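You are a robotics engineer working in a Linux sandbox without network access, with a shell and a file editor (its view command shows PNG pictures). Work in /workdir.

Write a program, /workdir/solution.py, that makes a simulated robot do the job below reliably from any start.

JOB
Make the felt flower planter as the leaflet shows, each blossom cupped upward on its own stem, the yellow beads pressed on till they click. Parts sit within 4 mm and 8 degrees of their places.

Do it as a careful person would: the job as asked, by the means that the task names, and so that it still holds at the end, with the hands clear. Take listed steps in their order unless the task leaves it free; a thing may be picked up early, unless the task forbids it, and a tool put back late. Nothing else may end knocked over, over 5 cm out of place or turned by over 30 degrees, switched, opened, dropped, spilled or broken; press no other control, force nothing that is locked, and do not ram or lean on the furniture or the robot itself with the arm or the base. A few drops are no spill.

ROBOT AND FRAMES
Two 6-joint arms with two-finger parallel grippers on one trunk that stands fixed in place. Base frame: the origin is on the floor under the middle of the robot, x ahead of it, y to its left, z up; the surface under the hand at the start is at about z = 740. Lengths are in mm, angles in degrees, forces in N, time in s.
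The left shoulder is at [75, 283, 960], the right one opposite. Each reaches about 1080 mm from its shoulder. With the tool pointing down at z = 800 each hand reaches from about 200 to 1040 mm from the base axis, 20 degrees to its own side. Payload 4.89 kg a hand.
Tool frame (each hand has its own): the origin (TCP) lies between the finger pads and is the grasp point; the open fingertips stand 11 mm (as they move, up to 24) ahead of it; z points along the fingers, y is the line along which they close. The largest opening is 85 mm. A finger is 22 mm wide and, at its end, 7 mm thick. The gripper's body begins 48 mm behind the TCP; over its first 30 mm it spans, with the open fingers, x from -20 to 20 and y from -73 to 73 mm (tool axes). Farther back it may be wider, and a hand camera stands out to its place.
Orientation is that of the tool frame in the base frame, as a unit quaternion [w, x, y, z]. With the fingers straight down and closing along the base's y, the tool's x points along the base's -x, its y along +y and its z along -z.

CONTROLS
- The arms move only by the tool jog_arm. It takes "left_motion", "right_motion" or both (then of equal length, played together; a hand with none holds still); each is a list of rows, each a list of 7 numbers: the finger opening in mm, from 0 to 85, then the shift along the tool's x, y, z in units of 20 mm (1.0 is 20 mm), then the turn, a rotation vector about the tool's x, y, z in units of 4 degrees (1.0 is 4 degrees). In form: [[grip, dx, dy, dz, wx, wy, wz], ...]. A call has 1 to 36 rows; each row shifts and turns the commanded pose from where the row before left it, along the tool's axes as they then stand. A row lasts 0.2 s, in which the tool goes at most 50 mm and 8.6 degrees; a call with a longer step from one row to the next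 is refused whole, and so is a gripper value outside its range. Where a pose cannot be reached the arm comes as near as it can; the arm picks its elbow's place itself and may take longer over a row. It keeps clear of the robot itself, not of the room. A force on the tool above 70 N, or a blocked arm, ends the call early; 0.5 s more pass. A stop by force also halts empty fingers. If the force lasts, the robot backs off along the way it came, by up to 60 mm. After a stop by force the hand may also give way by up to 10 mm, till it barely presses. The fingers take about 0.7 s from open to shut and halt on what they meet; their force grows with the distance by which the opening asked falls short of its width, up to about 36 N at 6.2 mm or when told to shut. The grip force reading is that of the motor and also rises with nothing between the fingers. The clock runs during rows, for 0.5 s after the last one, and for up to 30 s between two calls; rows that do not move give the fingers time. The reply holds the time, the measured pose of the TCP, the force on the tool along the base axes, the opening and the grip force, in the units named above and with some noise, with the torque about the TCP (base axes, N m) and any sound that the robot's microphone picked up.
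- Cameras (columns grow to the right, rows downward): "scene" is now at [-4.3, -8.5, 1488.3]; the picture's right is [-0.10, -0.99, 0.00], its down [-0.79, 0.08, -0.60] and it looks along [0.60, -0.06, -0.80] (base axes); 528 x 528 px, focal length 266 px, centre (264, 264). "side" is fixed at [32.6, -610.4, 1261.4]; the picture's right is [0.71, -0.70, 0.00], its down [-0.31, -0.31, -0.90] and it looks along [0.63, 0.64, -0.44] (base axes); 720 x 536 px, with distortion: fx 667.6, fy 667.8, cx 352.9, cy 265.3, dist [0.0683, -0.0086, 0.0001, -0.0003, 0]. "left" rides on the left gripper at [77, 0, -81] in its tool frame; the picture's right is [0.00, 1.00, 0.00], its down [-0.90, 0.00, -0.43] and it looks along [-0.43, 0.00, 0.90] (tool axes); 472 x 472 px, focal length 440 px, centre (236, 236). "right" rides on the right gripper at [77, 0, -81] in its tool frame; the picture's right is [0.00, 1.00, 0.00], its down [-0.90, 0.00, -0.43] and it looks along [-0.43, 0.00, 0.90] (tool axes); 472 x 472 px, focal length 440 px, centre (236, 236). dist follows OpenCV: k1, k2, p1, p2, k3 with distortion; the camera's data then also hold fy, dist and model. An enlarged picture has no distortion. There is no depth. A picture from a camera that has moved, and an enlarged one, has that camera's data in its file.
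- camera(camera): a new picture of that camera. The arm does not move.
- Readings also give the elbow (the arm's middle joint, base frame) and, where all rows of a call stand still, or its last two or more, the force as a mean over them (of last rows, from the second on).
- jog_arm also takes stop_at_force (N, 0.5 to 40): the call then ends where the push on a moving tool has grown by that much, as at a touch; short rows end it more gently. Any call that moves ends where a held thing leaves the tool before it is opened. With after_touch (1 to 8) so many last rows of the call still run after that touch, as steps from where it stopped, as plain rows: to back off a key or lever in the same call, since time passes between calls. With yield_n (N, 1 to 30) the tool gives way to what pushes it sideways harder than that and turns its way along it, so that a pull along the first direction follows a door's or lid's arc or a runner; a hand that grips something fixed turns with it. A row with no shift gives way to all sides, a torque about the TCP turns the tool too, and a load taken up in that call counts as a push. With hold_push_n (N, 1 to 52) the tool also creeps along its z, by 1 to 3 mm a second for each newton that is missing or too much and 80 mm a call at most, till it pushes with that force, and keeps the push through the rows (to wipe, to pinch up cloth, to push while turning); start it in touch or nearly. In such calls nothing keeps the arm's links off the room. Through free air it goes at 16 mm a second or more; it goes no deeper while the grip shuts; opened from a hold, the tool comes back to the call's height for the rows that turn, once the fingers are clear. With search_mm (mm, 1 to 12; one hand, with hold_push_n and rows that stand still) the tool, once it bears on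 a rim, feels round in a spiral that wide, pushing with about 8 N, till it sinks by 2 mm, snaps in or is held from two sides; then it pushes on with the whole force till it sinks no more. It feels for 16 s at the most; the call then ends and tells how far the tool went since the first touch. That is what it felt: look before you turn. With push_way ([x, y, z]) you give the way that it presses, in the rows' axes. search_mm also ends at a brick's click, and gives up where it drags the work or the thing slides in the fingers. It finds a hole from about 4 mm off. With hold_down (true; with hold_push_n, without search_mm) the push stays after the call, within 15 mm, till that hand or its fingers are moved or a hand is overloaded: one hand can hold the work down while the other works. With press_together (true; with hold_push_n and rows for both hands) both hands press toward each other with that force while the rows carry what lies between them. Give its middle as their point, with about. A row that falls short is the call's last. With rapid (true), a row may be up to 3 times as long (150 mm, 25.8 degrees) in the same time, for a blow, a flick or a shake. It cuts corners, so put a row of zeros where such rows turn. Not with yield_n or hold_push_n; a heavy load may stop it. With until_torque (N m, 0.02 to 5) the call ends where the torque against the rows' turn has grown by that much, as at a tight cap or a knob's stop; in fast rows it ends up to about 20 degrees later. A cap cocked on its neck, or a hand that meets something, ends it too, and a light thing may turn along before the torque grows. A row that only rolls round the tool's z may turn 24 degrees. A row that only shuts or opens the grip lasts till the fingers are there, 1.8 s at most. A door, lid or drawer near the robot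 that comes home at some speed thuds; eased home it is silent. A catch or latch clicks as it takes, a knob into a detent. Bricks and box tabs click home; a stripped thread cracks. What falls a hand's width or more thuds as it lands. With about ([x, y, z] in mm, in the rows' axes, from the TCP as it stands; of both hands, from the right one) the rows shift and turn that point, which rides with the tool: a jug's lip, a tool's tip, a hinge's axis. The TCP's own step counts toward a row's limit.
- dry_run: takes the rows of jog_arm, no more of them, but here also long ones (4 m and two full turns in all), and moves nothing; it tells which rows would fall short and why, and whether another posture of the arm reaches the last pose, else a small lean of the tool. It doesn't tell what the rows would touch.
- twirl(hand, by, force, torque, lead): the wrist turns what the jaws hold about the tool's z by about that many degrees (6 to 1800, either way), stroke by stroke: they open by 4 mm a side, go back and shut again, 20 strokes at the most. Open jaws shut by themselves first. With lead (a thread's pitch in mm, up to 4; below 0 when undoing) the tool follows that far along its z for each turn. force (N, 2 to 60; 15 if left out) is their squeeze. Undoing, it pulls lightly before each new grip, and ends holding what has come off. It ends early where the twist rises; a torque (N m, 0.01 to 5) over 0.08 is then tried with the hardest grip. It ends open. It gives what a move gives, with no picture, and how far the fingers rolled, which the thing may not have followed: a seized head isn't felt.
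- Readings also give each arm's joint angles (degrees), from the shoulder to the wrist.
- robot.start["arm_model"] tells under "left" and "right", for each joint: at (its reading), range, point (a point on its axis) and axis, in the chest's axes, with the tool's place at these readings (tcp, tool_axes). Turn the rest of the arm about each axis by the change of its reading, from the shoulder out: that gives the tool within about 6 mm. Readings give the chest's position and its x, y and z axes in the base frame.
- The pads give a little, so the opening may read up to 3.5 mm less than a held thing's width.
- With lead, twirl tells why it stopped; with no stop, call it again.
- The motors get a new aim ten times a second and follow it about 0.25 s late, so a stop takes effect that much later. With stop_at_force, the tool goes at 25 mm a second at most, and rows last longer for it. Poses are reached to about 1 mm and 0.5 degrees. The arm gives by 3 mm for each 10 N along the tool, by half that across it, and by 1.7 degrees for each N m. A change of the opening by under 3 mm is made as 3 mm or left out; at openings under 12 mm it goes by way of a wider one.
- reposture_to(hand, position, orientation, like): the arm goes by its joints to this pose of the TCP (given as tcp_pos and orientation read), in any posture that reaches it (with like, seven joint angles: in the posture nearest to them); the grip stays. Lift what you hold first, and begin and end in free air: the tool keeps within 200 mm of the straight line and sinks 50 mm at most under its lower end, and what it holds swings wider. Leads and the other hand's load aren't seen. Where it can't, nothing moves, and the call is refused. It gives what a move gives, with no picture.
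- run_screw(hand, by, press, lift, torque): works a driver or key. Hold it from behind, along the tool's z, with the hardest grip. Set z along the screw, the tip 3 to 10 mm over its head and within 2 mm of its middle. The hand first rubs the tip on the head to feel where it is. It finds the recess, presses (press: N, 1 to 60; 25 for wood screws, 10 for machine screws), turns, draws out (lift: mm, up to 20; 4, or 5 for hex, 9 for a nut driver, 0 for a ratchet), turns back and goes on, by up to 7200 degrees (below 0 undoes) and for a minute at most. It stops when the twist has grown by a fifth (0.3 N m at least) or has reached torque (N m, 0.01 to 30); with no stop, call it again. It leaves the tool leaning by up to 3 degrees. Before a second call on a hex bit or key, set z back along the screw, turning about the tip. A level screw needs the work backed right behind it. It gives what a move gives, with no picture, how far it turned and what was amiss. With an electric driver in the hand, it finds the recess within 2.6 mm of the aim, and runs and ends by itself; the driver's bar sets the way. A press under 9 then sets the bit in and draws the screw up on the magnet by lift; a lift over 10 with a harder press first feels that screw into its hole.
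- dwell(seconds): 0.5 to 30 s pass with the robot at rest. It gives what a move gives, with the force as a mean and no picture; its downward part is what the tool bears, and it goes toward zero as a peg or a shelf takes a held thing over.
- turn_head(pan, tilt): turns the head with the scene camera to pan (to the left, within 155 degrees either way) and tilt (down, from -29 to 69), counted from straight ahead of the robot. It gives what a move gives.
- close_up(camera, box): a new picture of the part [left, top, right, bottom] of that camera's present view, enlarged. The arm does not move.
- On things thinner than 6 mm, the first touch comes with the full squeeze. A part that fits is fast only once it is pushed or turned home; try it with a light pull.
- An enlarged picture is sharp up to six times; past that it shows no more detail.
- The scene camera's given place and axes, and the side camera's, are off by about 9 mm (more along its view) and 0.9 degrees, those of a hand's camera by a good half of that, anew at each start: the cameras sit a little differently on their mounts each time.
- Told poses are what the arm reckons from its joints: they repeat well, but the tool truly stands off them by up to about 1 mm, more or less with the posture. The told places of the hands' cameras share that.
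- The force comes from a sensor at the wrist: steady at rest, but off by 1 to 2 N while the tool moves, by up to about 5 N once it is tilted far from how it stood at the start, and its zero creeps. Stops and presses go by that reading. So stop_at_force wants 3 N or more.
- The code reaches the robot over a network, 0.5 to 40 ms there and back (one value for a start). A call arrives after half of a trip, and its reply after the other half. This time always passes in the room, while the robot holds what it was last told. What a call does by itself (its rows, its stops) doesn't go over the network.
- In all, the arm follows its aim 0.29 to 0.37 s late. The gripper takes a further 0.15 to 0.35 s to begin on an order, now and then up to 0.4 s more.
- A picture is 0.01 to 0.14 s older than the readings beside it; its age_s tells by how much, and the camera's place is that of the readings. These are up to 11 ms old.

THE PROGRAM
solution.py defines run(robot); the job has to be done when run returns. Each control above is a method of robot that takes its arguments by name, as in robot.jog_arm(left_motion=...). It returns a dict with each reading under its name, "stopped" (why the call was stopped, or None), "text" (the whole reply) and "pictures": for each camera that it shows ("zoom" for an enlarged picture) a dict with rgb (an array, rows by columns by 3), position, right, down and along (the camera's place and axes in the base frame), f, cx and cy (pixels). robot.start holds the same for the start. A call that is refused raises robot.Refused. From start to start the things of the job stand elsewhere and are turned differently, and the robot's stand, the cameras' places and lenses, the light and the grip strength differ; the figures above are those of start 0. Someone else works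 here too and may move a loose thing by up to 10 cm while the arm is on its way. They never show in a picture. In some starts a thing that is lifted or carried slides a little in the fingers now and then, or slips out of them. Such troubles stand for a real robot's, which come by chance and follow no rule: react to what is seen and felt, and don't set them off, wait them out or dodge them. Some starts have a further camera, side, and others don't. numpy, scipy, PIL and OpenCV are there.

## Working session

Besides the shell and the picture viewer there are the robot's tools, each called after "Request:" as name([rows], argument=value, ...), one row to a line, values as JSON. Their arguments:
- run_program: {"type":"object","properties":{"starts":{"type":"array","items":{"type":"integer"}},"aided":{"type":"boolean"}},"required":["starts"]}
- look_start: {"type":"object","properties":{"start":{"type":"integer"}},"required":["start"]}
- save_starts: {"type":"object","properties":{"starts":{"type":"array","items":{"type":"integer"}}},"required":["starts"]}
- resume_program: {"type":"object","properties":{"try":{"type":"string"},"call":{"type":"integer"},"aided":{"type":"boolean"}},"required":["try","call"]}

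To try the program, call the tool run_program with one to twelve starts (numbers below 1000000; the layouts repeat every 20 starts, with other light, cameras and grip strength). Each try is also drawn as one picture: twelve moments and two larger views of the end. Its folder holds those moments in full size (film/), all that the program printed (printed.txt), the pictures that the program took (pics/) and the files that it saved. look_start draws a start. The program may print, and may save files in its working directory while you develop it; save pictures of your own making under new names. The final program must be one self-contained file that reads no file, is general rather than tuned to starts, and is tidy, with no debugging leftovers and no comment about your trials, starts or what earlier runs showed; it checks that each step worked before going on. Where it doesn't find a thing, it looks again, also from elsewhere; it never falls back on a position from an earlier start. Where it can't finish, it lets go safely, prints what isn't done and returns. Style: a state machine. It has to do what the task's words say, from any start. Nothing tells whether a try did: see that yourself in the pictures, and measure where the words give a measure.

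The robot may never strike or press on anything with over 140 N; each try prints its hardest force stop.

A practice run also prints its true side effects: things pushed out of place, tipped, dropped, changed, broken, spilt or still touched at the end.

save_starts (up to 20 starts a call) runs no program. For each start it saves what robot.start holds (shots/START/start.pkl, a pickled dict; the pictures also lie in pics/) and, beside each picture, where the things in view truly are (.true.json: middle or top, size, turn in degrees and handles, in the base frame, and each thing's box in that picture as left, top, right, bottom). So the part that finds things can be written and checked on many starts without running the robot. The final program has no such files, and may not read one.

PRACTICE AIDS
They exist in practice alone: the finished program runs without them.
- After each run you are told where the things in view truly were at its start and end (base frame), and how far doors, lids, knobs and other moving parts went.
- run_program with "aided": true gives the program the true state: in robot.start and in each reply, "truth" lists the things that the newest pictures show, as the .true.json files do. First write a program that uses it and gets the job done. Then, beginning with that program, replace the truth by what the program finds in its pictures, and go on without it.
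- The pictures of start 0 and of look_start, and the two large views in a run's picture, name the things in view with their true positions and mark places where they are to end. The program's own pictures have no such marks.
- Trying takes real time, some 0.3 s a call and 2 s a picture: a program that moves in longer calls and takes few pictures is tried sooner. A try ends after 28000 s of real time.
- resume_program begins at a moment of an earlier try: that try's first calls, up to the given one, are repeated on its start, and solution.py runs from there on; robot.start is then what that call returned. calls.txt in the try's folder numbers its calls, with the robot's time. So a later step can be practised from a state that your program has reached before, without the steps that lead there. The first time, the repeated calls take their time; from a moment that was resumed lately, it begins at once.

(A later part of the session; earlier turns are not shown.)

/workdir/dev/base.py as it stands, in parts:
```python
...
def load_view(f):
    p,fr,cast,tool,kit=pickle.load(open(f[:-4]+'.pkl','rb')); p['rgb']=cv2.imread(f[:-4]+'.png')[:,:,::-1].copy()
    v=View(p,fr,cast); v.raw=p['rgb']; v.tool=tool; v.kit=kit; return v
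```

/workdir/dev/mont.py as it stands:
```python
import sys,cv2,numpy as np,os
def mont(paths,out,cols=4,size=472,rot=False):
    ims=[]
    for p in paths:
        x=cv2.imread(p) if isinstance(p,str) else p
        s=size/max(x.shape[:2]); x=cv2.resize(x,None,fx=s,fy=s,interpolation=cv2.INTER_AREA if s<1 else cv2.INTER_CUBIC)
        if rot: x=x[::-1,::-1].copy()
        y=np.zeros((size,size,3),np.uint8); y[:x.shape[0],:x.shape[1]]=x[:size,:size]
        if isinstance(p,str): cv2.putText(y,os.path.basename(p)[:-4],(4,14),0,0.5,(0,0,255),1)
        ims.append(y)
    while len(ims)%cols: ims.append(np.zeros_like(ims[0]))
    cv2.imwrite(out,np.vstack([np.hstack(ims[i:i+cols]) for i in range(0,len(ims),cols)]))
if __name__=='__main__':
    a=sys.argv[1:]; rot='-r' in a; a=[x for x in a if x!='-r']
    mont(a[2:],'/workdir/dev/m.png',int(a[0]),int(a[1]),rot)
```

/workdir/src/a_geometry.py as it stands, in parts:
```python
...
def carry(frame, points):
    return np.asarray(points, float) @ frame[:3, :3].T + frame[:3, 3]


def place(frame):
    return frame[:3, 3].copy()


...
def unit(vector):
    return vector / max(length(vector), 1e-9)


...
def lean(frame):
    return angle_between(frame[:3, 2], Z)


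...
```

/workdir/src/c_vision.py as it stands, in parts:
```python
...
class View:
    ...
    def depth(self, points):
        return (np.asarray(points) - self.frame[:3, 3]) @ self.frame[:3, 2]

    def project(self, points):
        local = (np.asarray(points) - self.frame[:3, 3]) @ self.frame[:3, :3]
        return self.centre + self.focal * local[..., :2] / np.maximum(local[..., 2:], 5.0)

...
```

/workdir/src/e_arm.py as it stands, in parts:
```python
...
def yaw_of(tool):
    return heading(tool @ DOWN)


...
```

Request:
run_program(starts=[1,9,11,5])

```text
start 1: the program ran to its end; ended at 56 s after 37 calls; force stops 0; side effects: none; picture: runs/011_start1/film.png
truly, at the start (base frame, mm): short stem middle [740.0, 210.0, 802.0], turned -90.0 degrees; felt leaf middle [740.0, -10.0, 786.0], turned -90.0 degrees; large purple blossom middle [570.0, 191.0, 764.0], turned -90.0 degrees; small white blossom middle [640.0, -379.0, 764.0], turned -90.0 degrees; long stem middle [740.0, 162.0, 819.0], turned -90.0 degrees; felt leaf middle [740.0, -70.0, 786.0], turned -90.0 degrees; large pink blossom middle [658.0, 191.0, 764.0], turned -90.0 degrees; small purple blossom middle [565.0, -301.0, 764.0], turned -90.0 degrees; short stem middle [740.0, 66.0, 802.0], turned -90.0 degrees; felt leaf middle [740.0, -130.0, 786.0], turned -90.0 degrees; large blue blossom middle [570.0, 103.0, 764.0], turned -90.0 degrees; small pink blossom middle [640.0, -301.0, 764.0], turned -90.0 degrees; long stem middle [740.0, 114.0, 819.0], turned -90.0 degrees; felt leaf middle [740.0, -190.0, 786.0], turned -90.0 degrees; large white blossom middle [658.0, 103.0, 764.0], turned -90.0 degrees; small blue blossom middle [565.0, -379.0, 764.0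], turned -90.0 degrees
truly, at the end (base frame, mm): short stem middle [740.0, 210.0, 802.0], turned -90.0 degrees; felt leaf middle [740.0, -10.0, 786.0], turned -90.0 degrees; large purple blossom middle [570.0, 191.0, 764.0], turned -90.0 degrees; small white blossom middle [640.0, -379.0, 764.0], turned -90.0 degrees; long stem middle [740.0, 162.0, 819.0], turned -90.0 degrees; felt leaf middle [740.0, -70.0, 786.0], turned -90.0 degrees; large pink blossom middle [658.0, 191.0, 764.0], turned -90.0 degrees; small purple blossom middle [565.0, -301.0, 764.0], turned -90.0 degrees; short stem middle [740.0, 66.0, 802.0], turned -90.0 degrees; felt leaf middle [740.0, -130.0, 786.0], turned -90.0 degrees; large blue blossom middle [570.0, 103.0, 764.0], turned -90.0 degrees; small pink blossom middle [640.0, -301.0, 764.0], turned -90.0 degrees; long stem middle [740.0, 114.0, 819.0], turned -90.0 degrees; felt leaf middle [740.0, -190.0, 786.0], turned -90.0 degrees; large white blossom middle [658.0, 103.0, 764.0], turned -90.0 degrees; small blue blossom middle [565.0, -379.0, 764.0], turned -90.0 degrees
[  71. -130.  -27.] [0. 0. 1.] False
[  79. -177.  -27.] [0. 0. 1.] True
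[  94. -259.  -27.] [0. 0. 1.] True
[-132. -199.  -36.] [-0.91 -0.41  0.  ] False
Not done: leaf of flower 1, leaf of flower 2, leaf of flower 3, leaf of flower 4, short stem of flower 1, short stem of flower 3, long stem of flower 2, long stem of flower 4, large purple blossom of flower 1, large blue blossom of flower 3, large pink blossom of flower 2, large white blossom of flower 4, small white blossom of flower 1, small pink blossom of flower 3, small purple blossom of flower 2, small blue blossom of flower 4, bead of flower 1, bead of flower 3, bead of flower 2, bead of flower 4

start 9: the program ran to its end; ended at 66 s after 42 calls; force stops 0; side effects: none; picture: runs/011_start9/film.png
truly, at the start (base frame, mm): short stem middle [790.0, 310.0, 802.0], turned -90.0 degrees; felt leaf middle [790.0, 90.0, 786.0], turned -90.0 degrees; large purple blossom middle [620.0, 291.0, 764.0], turned -90.0 degrees; small white blossom middle [690.0, -279.0, 764.0], turned -90.0 degrees; long stem middle [790.0, 262.0, 819.0], turned -90.0 degrees; felt leaf middle [790.0, 30.0, 786.0], turned -90.0 degrees; large pink blossom middle [708.0, 292.0, 764.0], turned -90.0 degrees; small purple blossom middle [615.0, -201.0, 764.0], turned -90.0 degrees; short stem middle [790.0, 166.0, 802.0], turned -90.0 degrees; felt leaf middle [790.0, -30.0, 786.0], turned -90.0 degrees; large blue blossom middle [620.0, 203.0, 764.0], turned -90.0 degrees; small pink blossom middle [690.0, -201.0, 764.0], turned -90.0 degrees; long stem middle [790.0, 214.0, 819.0], turned -90.0 degrees; felt leaf middle [790.0, -90.0, 786.0], turned -90.0 degrees; large white blossom middle [708.0, 204.0, 764.0], turned -90.0 degrees; small blue blossom middle [615.0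, -279.0, 764.0], turned -90.0 degrees
truly, at the end (base frame, mm): short stem middle [790.0, 310.0, 802.0], turned -90.0 degrees; felt leaf middle [790.0, 90.0, 786.0], turned -90.0 degrees; large purple blossom middle [620.0, 291.0, 764.0], turned -90.0 degrees; small white blossom middle [690.0, -279.0, 764.0], turned -90.0 degrees; long stem middle [790.0, 262.0, 819.0], turned -90.0 degrees; felt leaf middle [790.0, 30.0, 786.0], turned -90.0 degrees; large pink blossom middle [708.0, 292.0, 764.0], turned -90.0 degrees; small purple blossom middle [615.0, -201.0, 764.0], turned -90.0 degrees; short stem middle [790.0, 166.0, 802.0], turned -90.0 degrees; felt leaf middle [790.0, -30.0, 786.0], turned -90.0 degrees; large blue blossom middle [620.0, 203.0, 764.0], turned -90.0 degrees; small pink blossom middle [690.0, -201.0, 764.0], turned -90.0 degrees; long stem middle [790.0, 214.0, 819.0], turned -90.0 degrees; felt leaf middle [790.0, -90.0, 786.0], turned -90.0 degrees; large white blossom middle [708.0, 204.0, 764.0], turned -90.0 degrees; small blue blossom middle [615.0, -279.0, 764.0], turned -90.0 degrees
[ 165. -282.  -27.] [0. 0. 1.] True
[ 178. -142.  -36.] [0. 0. 1.] False
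[179.  17. -36.] [0. 0. 1.] False
[-128. -150.  -36.] [-0.99 -0.14  0.  ] False
Not done: leaf of flower 1, leaf of flower 2, leaf of flower 3, leaf of flower 4, short stem of flower 1, short stem of flower 3, long stem of flower 2, long stem of flower 4, large purple blossom of flower 1, large blue blossom of flower 3, large pink blossom of flower 2, large white blossom of flower 4, small white blossom of flower 1, small pink blossom of flower 3, small purple blossom of flower 2, small blue blossom of flower 4, bead of flower 1, bead of flower 3, bead of flower 2, bead of flower 4

start 11: the program ran to its end; ended at 43 s after 29 calls; force stops 0; side effects: none; picture: runs/011_start11/film.png
truly, at the start (base frame, mm): short stem middle [790.0, 160.0, 802.0], turned -90.0 degrees; felt leaf middle [790.0, -60.0, 786.0], turned -90.0 degrees; large purple blossom middle [620.0, 141.0, 764.0], turned -90.0 degrees; small white blossom middle [690.0, -429.0, 764.0], turned -90.0 degrees; long stem middle [790.0, 112.0, 819.0], turned -90.0 degrees; felt leaf middle [790.0, -120.0, 786.0], turned -90.0 degrees; large pink blossom middle [708.0, 141.0, 764.0], turned -90.0 degrees; small purple blossom middle [615.0, -351.0, 764.0], turned -90.0 degrees; short stem middle [790.0, 16.0, 802.0], turned -90.0 degrees; felt leaf middle [790.0, -180.0, 786.0], turned -90.0 degrees; large blue blossom middle [620.0, 53.0, 764.0], turned -90.0 degrees; small pink blossom middle [690.0, -351.0, 764.0], turned -90.0 degrees; long stem middle [790.0, 64.0, 819.0], turned -90.0 degrees; felt leaf middle [790.0, -240.0, 786.0], turned -90.0 degrees; large white blossom middle [708.0, 53.0, 764.0], turned -90.0 degrees; small blue blossom middle [615.0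, -429.0, 764.0], turned -90.0 degrees
truly, at the end (base frame, mm): short stem middle [790.0, 160.0, 802.0], turned -90.0 degrees; felt leaf middle [790.0, -60.0, 786.0], turned -90.0 degrees; large purple blossom middle [620.0, 141.0, 764.0], turned -90.0 degrees; small white blossom middle [690.0, -429.0, 764.0], turned -90.0 degrees; long stem middle [790.0, 112.0, 819.0], turned -90.0 degrees; felt leaf middle [790.0, -120.0, 786.0], turned -90.0 degrees; large pink blossom middle [708.0, 141.0, 764.0], turned -90.0 degrees; small purple blossom middle [615.0, -351.0, 764.0], turned -90.0 degrees; short stem middle [790.0, 16.0, 802.0], turned -90.0 degrees; felt leaf middle [790.0, -180.0, 786.0], turned -90.0 degrees; large blue blossom middle [620.0, 53.0, 764.0], turned -90.0 degrees; small pink blossom middle [690.0, -351.0, 764.0], turned -90.0 degrees; long stem middle [790.0, 64.0, 819.0], turned -90.0 degrees; felt leaf middle [790.0, -240.0, 786.0], turned -90.0 degrees; large white blossom middle [708.0, 53.0, 764.0], turned -90.0 degrees; small blue blossom middle [615.0, -429.0, 764.0], turned -90.0 degrees
[-101. -181.  -36.] [0. 0. 1.] False
[  87. -365.  -36.] [0. 0. 1.] True
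[ 162. -124.  -27.] [0. 0. 1.] True
[ 86.  43. -27.] [0. 0. 1.] False
Not done: leaf of flower 1, leaf of flower 2, leaf of flower 3, leaf of flower 4, short stem of flower 1, short stem of flower 3, long stem of flower 2, long stem of flower 4, large purple blossom of flower 1, large blue blossom of flower 3, large pink blossom of flower 2, large white blossom of flower 4, small white blossom of flower 1, small pink blossom of flower 3, small purple blossom of flower 2, small blue blossom of flower 4, bead of flower 1, bead of flower 3, bead of flower 2, bead of flower 4

start 5: the program ran to its end; ended at 95 s after 54 calls; force stops 1, the hardest at 82 N; side effects: none; picture: runs/011_start5/film.png
truly, at the start (base frame, mm): short stem middle [690.0, 160.0, 802.0], turned -90.0 degrees; felt leaf middle [690.0, -60.0, 786.0], turned -90.0 degrees; large purple blossom middle [520.0, 141.0, 764.0], turned -90.0 degrees; small white blossom middle [590.0, -429.0, 764.0], turned -90.0 degrees; long stem middle [690.0, 112.0, 819.0], turned -90.0 degrees; felt leaf middle [690.0, -120.0, 786.0], turned -90.0 degrees; large pink blossom middle [608.0, 141.0, 764.0], turned -90.0 degrees; small purple blossom middle [515.0, -351.0, 764.0], turned -90.0 degrees; short stem middle [690.0, 16.0, 802.0], turned -90.0 degrees; felt leaf middle [690.0, -180.0, 786.0], turned -90.0 degrees; large blue blossom middle [520.0, 53.0, 764.0], turned -90.0 degrees; small pink blossom middle [590.0, -351.0, 764.0], turned -90.0 degrees; long stem middle [690.0, 64.0, 819.0], turned -90.0 degrees; felt leaf middle [690.0, -240.0, 786.0], turned -90.0 degrees; large white blossom middle [608.0, 53.0, 764.0], turned -90.0 degrees; small blue blossom middle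 [515.0, -429.0, 764.0], turned -90.0 degrees
truly, at the end (base frame, mm): short stem middle [690.0, 160.0, 802.0], turned -90.0 degrees; felt leaf middle [690.0, -60.0, 786.0], turned -90.0 degrees; large purple blossom middle [520.0, 141.0, 764.0], turned -90.0 degrees; small white blossom middle [590.0, -429.0, 764.0], turned -90.0 degrees; long stem middle [690.0, 112.0, 819.0], turned -90.0 degrees; felt leaf middle [690.0, -120.0, 786.0], turned -90.0 degrees; large pink blossom middle [608.0, 141.0, 764.0], turned -90.0 degrees; small purple blossom middle [515.0, -351.0, 764.0], turned -90.0 degrees; short stem middle [690.0, 16.0, 802.0], turned -90.0 degrees; felt leaf middle [690.0, -180.0, 786.0], turned -90.0 degrees; large blue blossom middle [520.0, 53.0, 764.0], turned -90.0 degrees; small pink blossom middle [590.0, -351.0, 764.0], turned -90.0 degrees; long stem middle [690.0, 64.0, 819.0], turned -90.0 degrees; felt leaf middle [690.0, -240.0, 786.0], turned -90.0 degrees; large white blossom middle [608.0, 53.0, 764.0], turned -90.0 degrees; small blue blossom middle [515.0, -429.0, 764.0], turned -90.0 degrees
bead of flower 4: it is nowhere to be seen
bead of flower 4: the left arm was stopped: stopped in row 14 (left hand): the force on the tool passed its limit at 82 N (the readings are from after the stop) (hand on the other arm); the commanded pose is now the measured one
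bead of flower 4: the left arm fell short of its aim
Not done: leaf of flower 1, leaf of flower 2, leaf of flower 3, leaf of flower 4, short stem of flower 1, short stem of flower 3, long stem of flower 2, long stem of flower 4, large purple blossom of flower 1, large blue blossom of flower 3, large pink blossom of flower 2, large white blossom of flower 4, small white blossom of flower 1, small pink blossom of flower 3, small purple blossom of flower 2, small blue blossom of flower 4, bead of flower 1, bead of flower 3, bead of flower 2, bead of flower 4
```

```bash
cd /workdir; grep -v hyp runs/011_start5/log.txt | tail -32 | cut -c1-170 | sed 's/  */ /g'; python3 dev/mont.py 6 300 $(ls runs/011_start{1,9,11,5}/*search_view.png); for s in 1 9 11 5; do grep mount runs/011_start$s/log.txt; done
```

```text
 23.2 SEARCH bead of flower 1 cpu 4
 27.0 r 13 [ 581. -365.6 1017.1] yaw -0.1 tilt 10.2 open 85.1 gf 0.1 F [-0.5, 0.6, -0.2] 
 29.2 r 7 [ 493.5 -267.1 851.2] yaw -0.1 tilt 4.9 open 85.1 gf 0.1 F [-0.5, 0.3, -0.3] 
 32.2 r 7 [ 688. -402.7 851.2] yaw -0.1 tilt 5.0 open 85.1 gf 0.1 F [-1.3, 0.5, -0.3] 
 34.5 r 3 [ 723.6 -357.1 850.4] yaw 0.5 tilt 5.0 open 85.1 gf 0.0 F [-0.7, 0.0, -0.5] 
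 34.5 SEARCH bead of flower 4 cpu 7
 37.5 r 7 [ 579.6 -365.1 1016.5] yaw 0.1 tilt 9.6 open 85.1 gf 0.1 F [-1.2, 0.7, -0.2] 
 39.8 r 8 [ 579.3 -114.9 1016.2] yaw 0.1 tilt 10.2 open 85.1 gf 0.1 F [-0.7, 0.6, -0.6] 
 43.4 r 14 [ 559.8 -595. 1017.3] yaw 0.1 tilt 10.2 open 85.1 gf 0.1 F [-1.0, 0.6, -1.1] 
 45.9 r 9 [ 379.8 -364.6 1016.6] yaw 0.1 tilt 10.1 open 85.1 gf 0.1 F [-0.9, 0.3, 0.1] 
 49.5 r 14 [ 559.6 114.4 1015.9] yaw 0.1 tilt 10.2 open 85.1 gf 0.0 F [-0.9, 0.4, -0.9] 
 52.1 r 9 [ 378.3 -115.6 1016. ] yaw 0.0 tilt 10.0 open 85.1 gf 0.0 F [-0.6, 0.6, -0.5] 
 55.6 r 14 [ 379. -595.2 1016.5] yaw -0.0 tilt 10.0 open 85.1 gf 0.1 F [-1.2, 0.7, -0.7] 
 60.2 r 19 [ 378.1 113.9 1016.2] yaw -0.0 tilt 10.0 open 85.1 gf 0.0 F [0.1, -0.1, 0.2] 
 62.3 r 7 [460.9 334.5 983.5] yaw -0.2 tilt 12.1 open 85.1 gf 0.1 F [0.4, -2.2, -0.7] 
 62.3 !!! Trouble('it is nowhere to be seen')
 62.3 RECOVER bead of flower 4 cpu 8
 62.3 CALIBRATE bead of flower 4 cpu 8
 67.5 r 22 [ 448.4 -480. 1001.7] yaw 0.1 tilt 0.4 open 85.1 gf 0.1 F [-0.2, -0.1, 0.5] 
 71.7 l 17 [ 502.4 -150.7 971.9] yaw 0.0 tilt 0.0 open 85.1 gf 0.1 F [0.3, 0.4, 0.3] 
 75.2 l 12 [ 555.1 -206. 873.2] yaw 84.8 tilt 0.2 open 85.1 gf 0.0 F [0.0, 0.3, 0.0] 
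 78.4 l 10 [ 582.1 -199. 867.6] yaw 40.0 tilt 24.9 open 85.1 gf 0.0 F [-0.7, 0.4, -1.3] 
 81.8 l 12 [517.7 -80.8 865.4] yaw 0.1 tilt 22.1 open 85.1 gf 0.1 F [0.9, -0.4, -0.2] 
 85.9 l 15 [555.8 -96.2 872.9] yaw -85.1 tilt 0.2 open 85.1 gf 0.1 F [-0.2, -0.2, -0.4] 
 85.9 mount [0.58 1.62 3.9 ] [ 0.42 0.06 -0.13] kit [ 555.33 -149.97 783.1 ] -0.06184302182420673 rms 0.10904579652595177 [6, 6, 4, 4, 6]
 85.9 SEARCH bead of flower 4 cpu 10
 90.0 l 14 [ 483.5 -361.18 988.01] yaw -1.9 tilt 12.6 open 84.8 gf 0.1 F [-0.3, 5.7, -3.6] ['stops so far: 1, the hardest at 82 N', 'stopped in row 14 (left ha
 90.0 !!! Trouble('the left arm was stopped: stopped in row 14 (left hand): the force on the tool passed its limit at 82 N (the readings are from after the stop) (ha
 90.0 RECOVER bead of flower 4 cpu 11
 90.0 FINISH bead of flower 4 cpu 11
 95.3 l 23 [ 446.48 479.66 1007.51] yaw 0.0 tilt 0.3 open 85.1 gf 0.1 F [-0.1, -0.4, -0.3] ['stops so far: 1, the hardest at 82 N']
 95.3 !!! Trouble('the left arm fell short of its aim')
   23.1    mount [-1.3  -3.27  6.75] [-0.14  0.5   0.18] kit [ 604.79 -100.31  782.31] -0.10667680432825649 rms 0.0947854373286672 [6, 6, 4, 4, 6]
   24.5    mount [  1.53  -1.75 -10.34] [ 0.38 -0.02  0.47] kit [654.05   1.04 782.37] -0.18945259669770645 rms 0.19985743538876669 [6, 6, 4, 4, 6]
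   23.7    mount [-2.04  3.19 10.79] [-0.51 -0.05  0.06] kit [ 655.1  -149.92  783.39] 0.03091076073326555 rms 0.2299587394874547 [2, 6, 4, 4, 5]
   23.2    mount [-2.05 -0.25 -6.05] [ 0.36 -0.35  0.07] kit [ 555.   -150.04  783.51] 0.19172688899639415 rms 0.11866925212151877 [3, 6, 4, 4, 5]
   85.9    mount [0.58 1.62 3.9 ] [ 0.42  0.06 -0.13] kit [ 555.33 -149.97  783.1 ] -0.06184302182420673 rms 0.10904579652595177 [6, 6, 4, 4, 6]
```

View /workdir/dev/m.png

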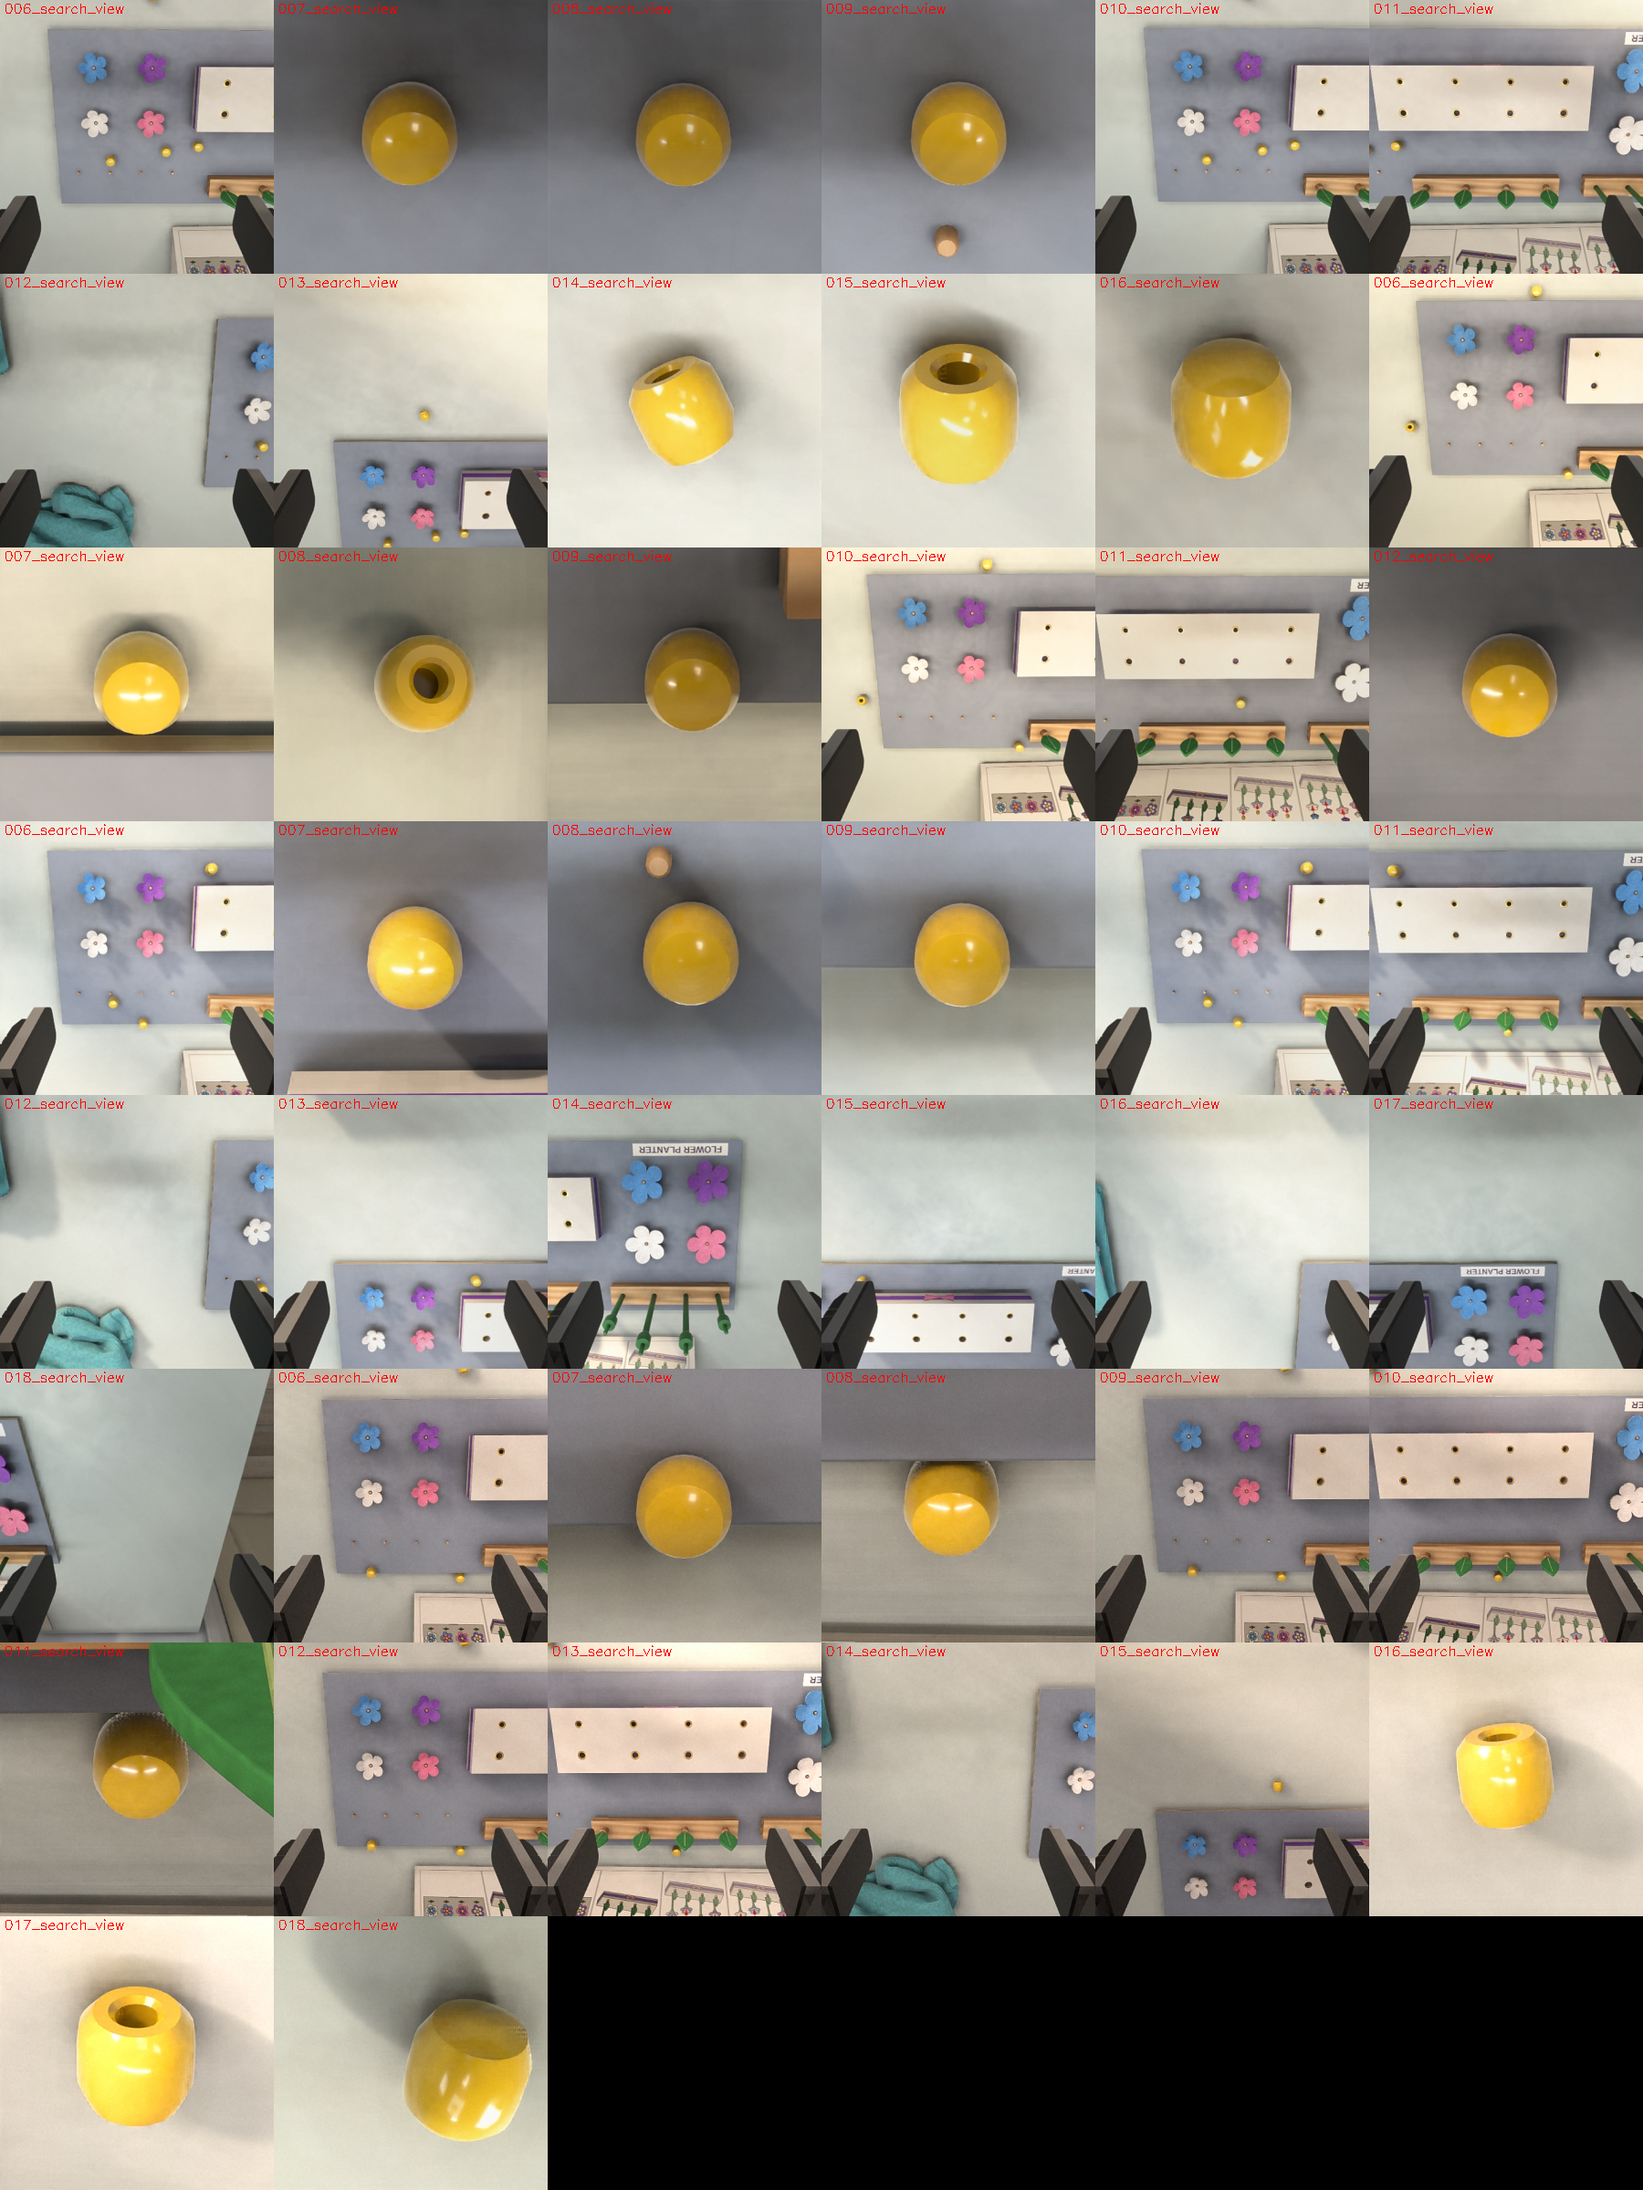

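```bash
cd /workdir; cat > dev/s4.py <<'E'
from base import *
from mont import mont
R='/workdir/runs/011_start'
ims=[]
for f,p in (('11/006',(87,-365,-36)),('11/010',(87,-365,-36)),('11/008',(87,-365,-36)),('9/016',(-128,-150,-36)),('9/017',(-128,-150,-36)),('9/018',(-128,-150,-36))):
    v=load_view(R+f+'_search_view.png'); q=carry(v.kit,p); u=v.project(q); h=18*v.focal/v.depth(q)
    M=np.array([[h/200,0,u[0]-h],[0,h/200,u[1]-h]]); ims.append(cv2.warpAffine(v.raw[:,:,::-1].copy(),M,(400,400),flags=cv2.INTER_CUBIC|cv2.WARP_INVERSE_MAP))
    print(f,place(v.tool),yaw_of(v.tool),180-lean(v.tool),'dir to cam',unit(place(v.frame)-q))
mont(ims,'m.png',3,400)
E
cd dev; python3 s4.py; grep -B1 -A11 'r 7 .*' ../runs/011_start11/log.txt | grep hyp | sed -n 11,20p
```

```text
11/006 [ 666.6 -367.4 1030.2] -0.11505172743130601 9.758443975649072 dir to cam [-0.32  0.35  0.88]
11/010 [ 666.1 -366.9 1030.8] -0.22987242791758494 9.51843987364137 dir to cam [-0.32  0.35  0.88]
11/008 [ 735.1 -514.4  855.4] 0.45882260922093226 4.929287251961256 dir to cam [-0.35 -0.01  0.94]
9/016 [ 531.1 -150.2  837.4] 0.1147062269794717 5.159564194719366 dir to cam [-0.34 -0.    0.94]
9/017 [ 510.6 -151.9  827.8] 7.957765258146005 11.854347846603929 dir to cam [-0.6  -0.08  0.8 ]
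9/018 [ 544.9 -141.1  832.5] -160.07085722690456 12.215948596085354 dir to cam [0.57 0.21 0.8 ]
   43.3      hyp 0.90 173 axis [0. 0. 1.] at [ 740.82 -106.94  756.84]
   43.3      hyp 0.35 161 axis [-1.   -0.02  0.  ] at [ 740.23 -108.06  756.84]
   43.3      hyp 0.42 160 axis [-0.87 -0.49  0.  ] at [ 740.12 -107.32  756.84]
   43.3      hyp 0.40 157 axis [-0.69 -0.72  0.  ] at [ 740.42 -107.9   756.84]
   43.3      hyp 0.43 106 axis [-0.5  -0.87  0.  ] at [ 740.89 -108.06  756.84]
   43.3      hyp 0.46 106 axis [-0.25 -0.97  0.  ] at [ 741.29 -108.15  756.84]
   43.3      hyp 0.45 106 axis [ 0.34 -0.94  0.  ] at [ 741.14 -105.79  756.84]
   43.3      hyp 0.42 107 axis [ 0.58 -0.82  0.  ] at [ 740.72 -105.87  756.84]
   43.3      hyp 0.42 107 axis [ 0.68 -0.73  0.  ] at [ 740.49 -105.97  756.84]
```

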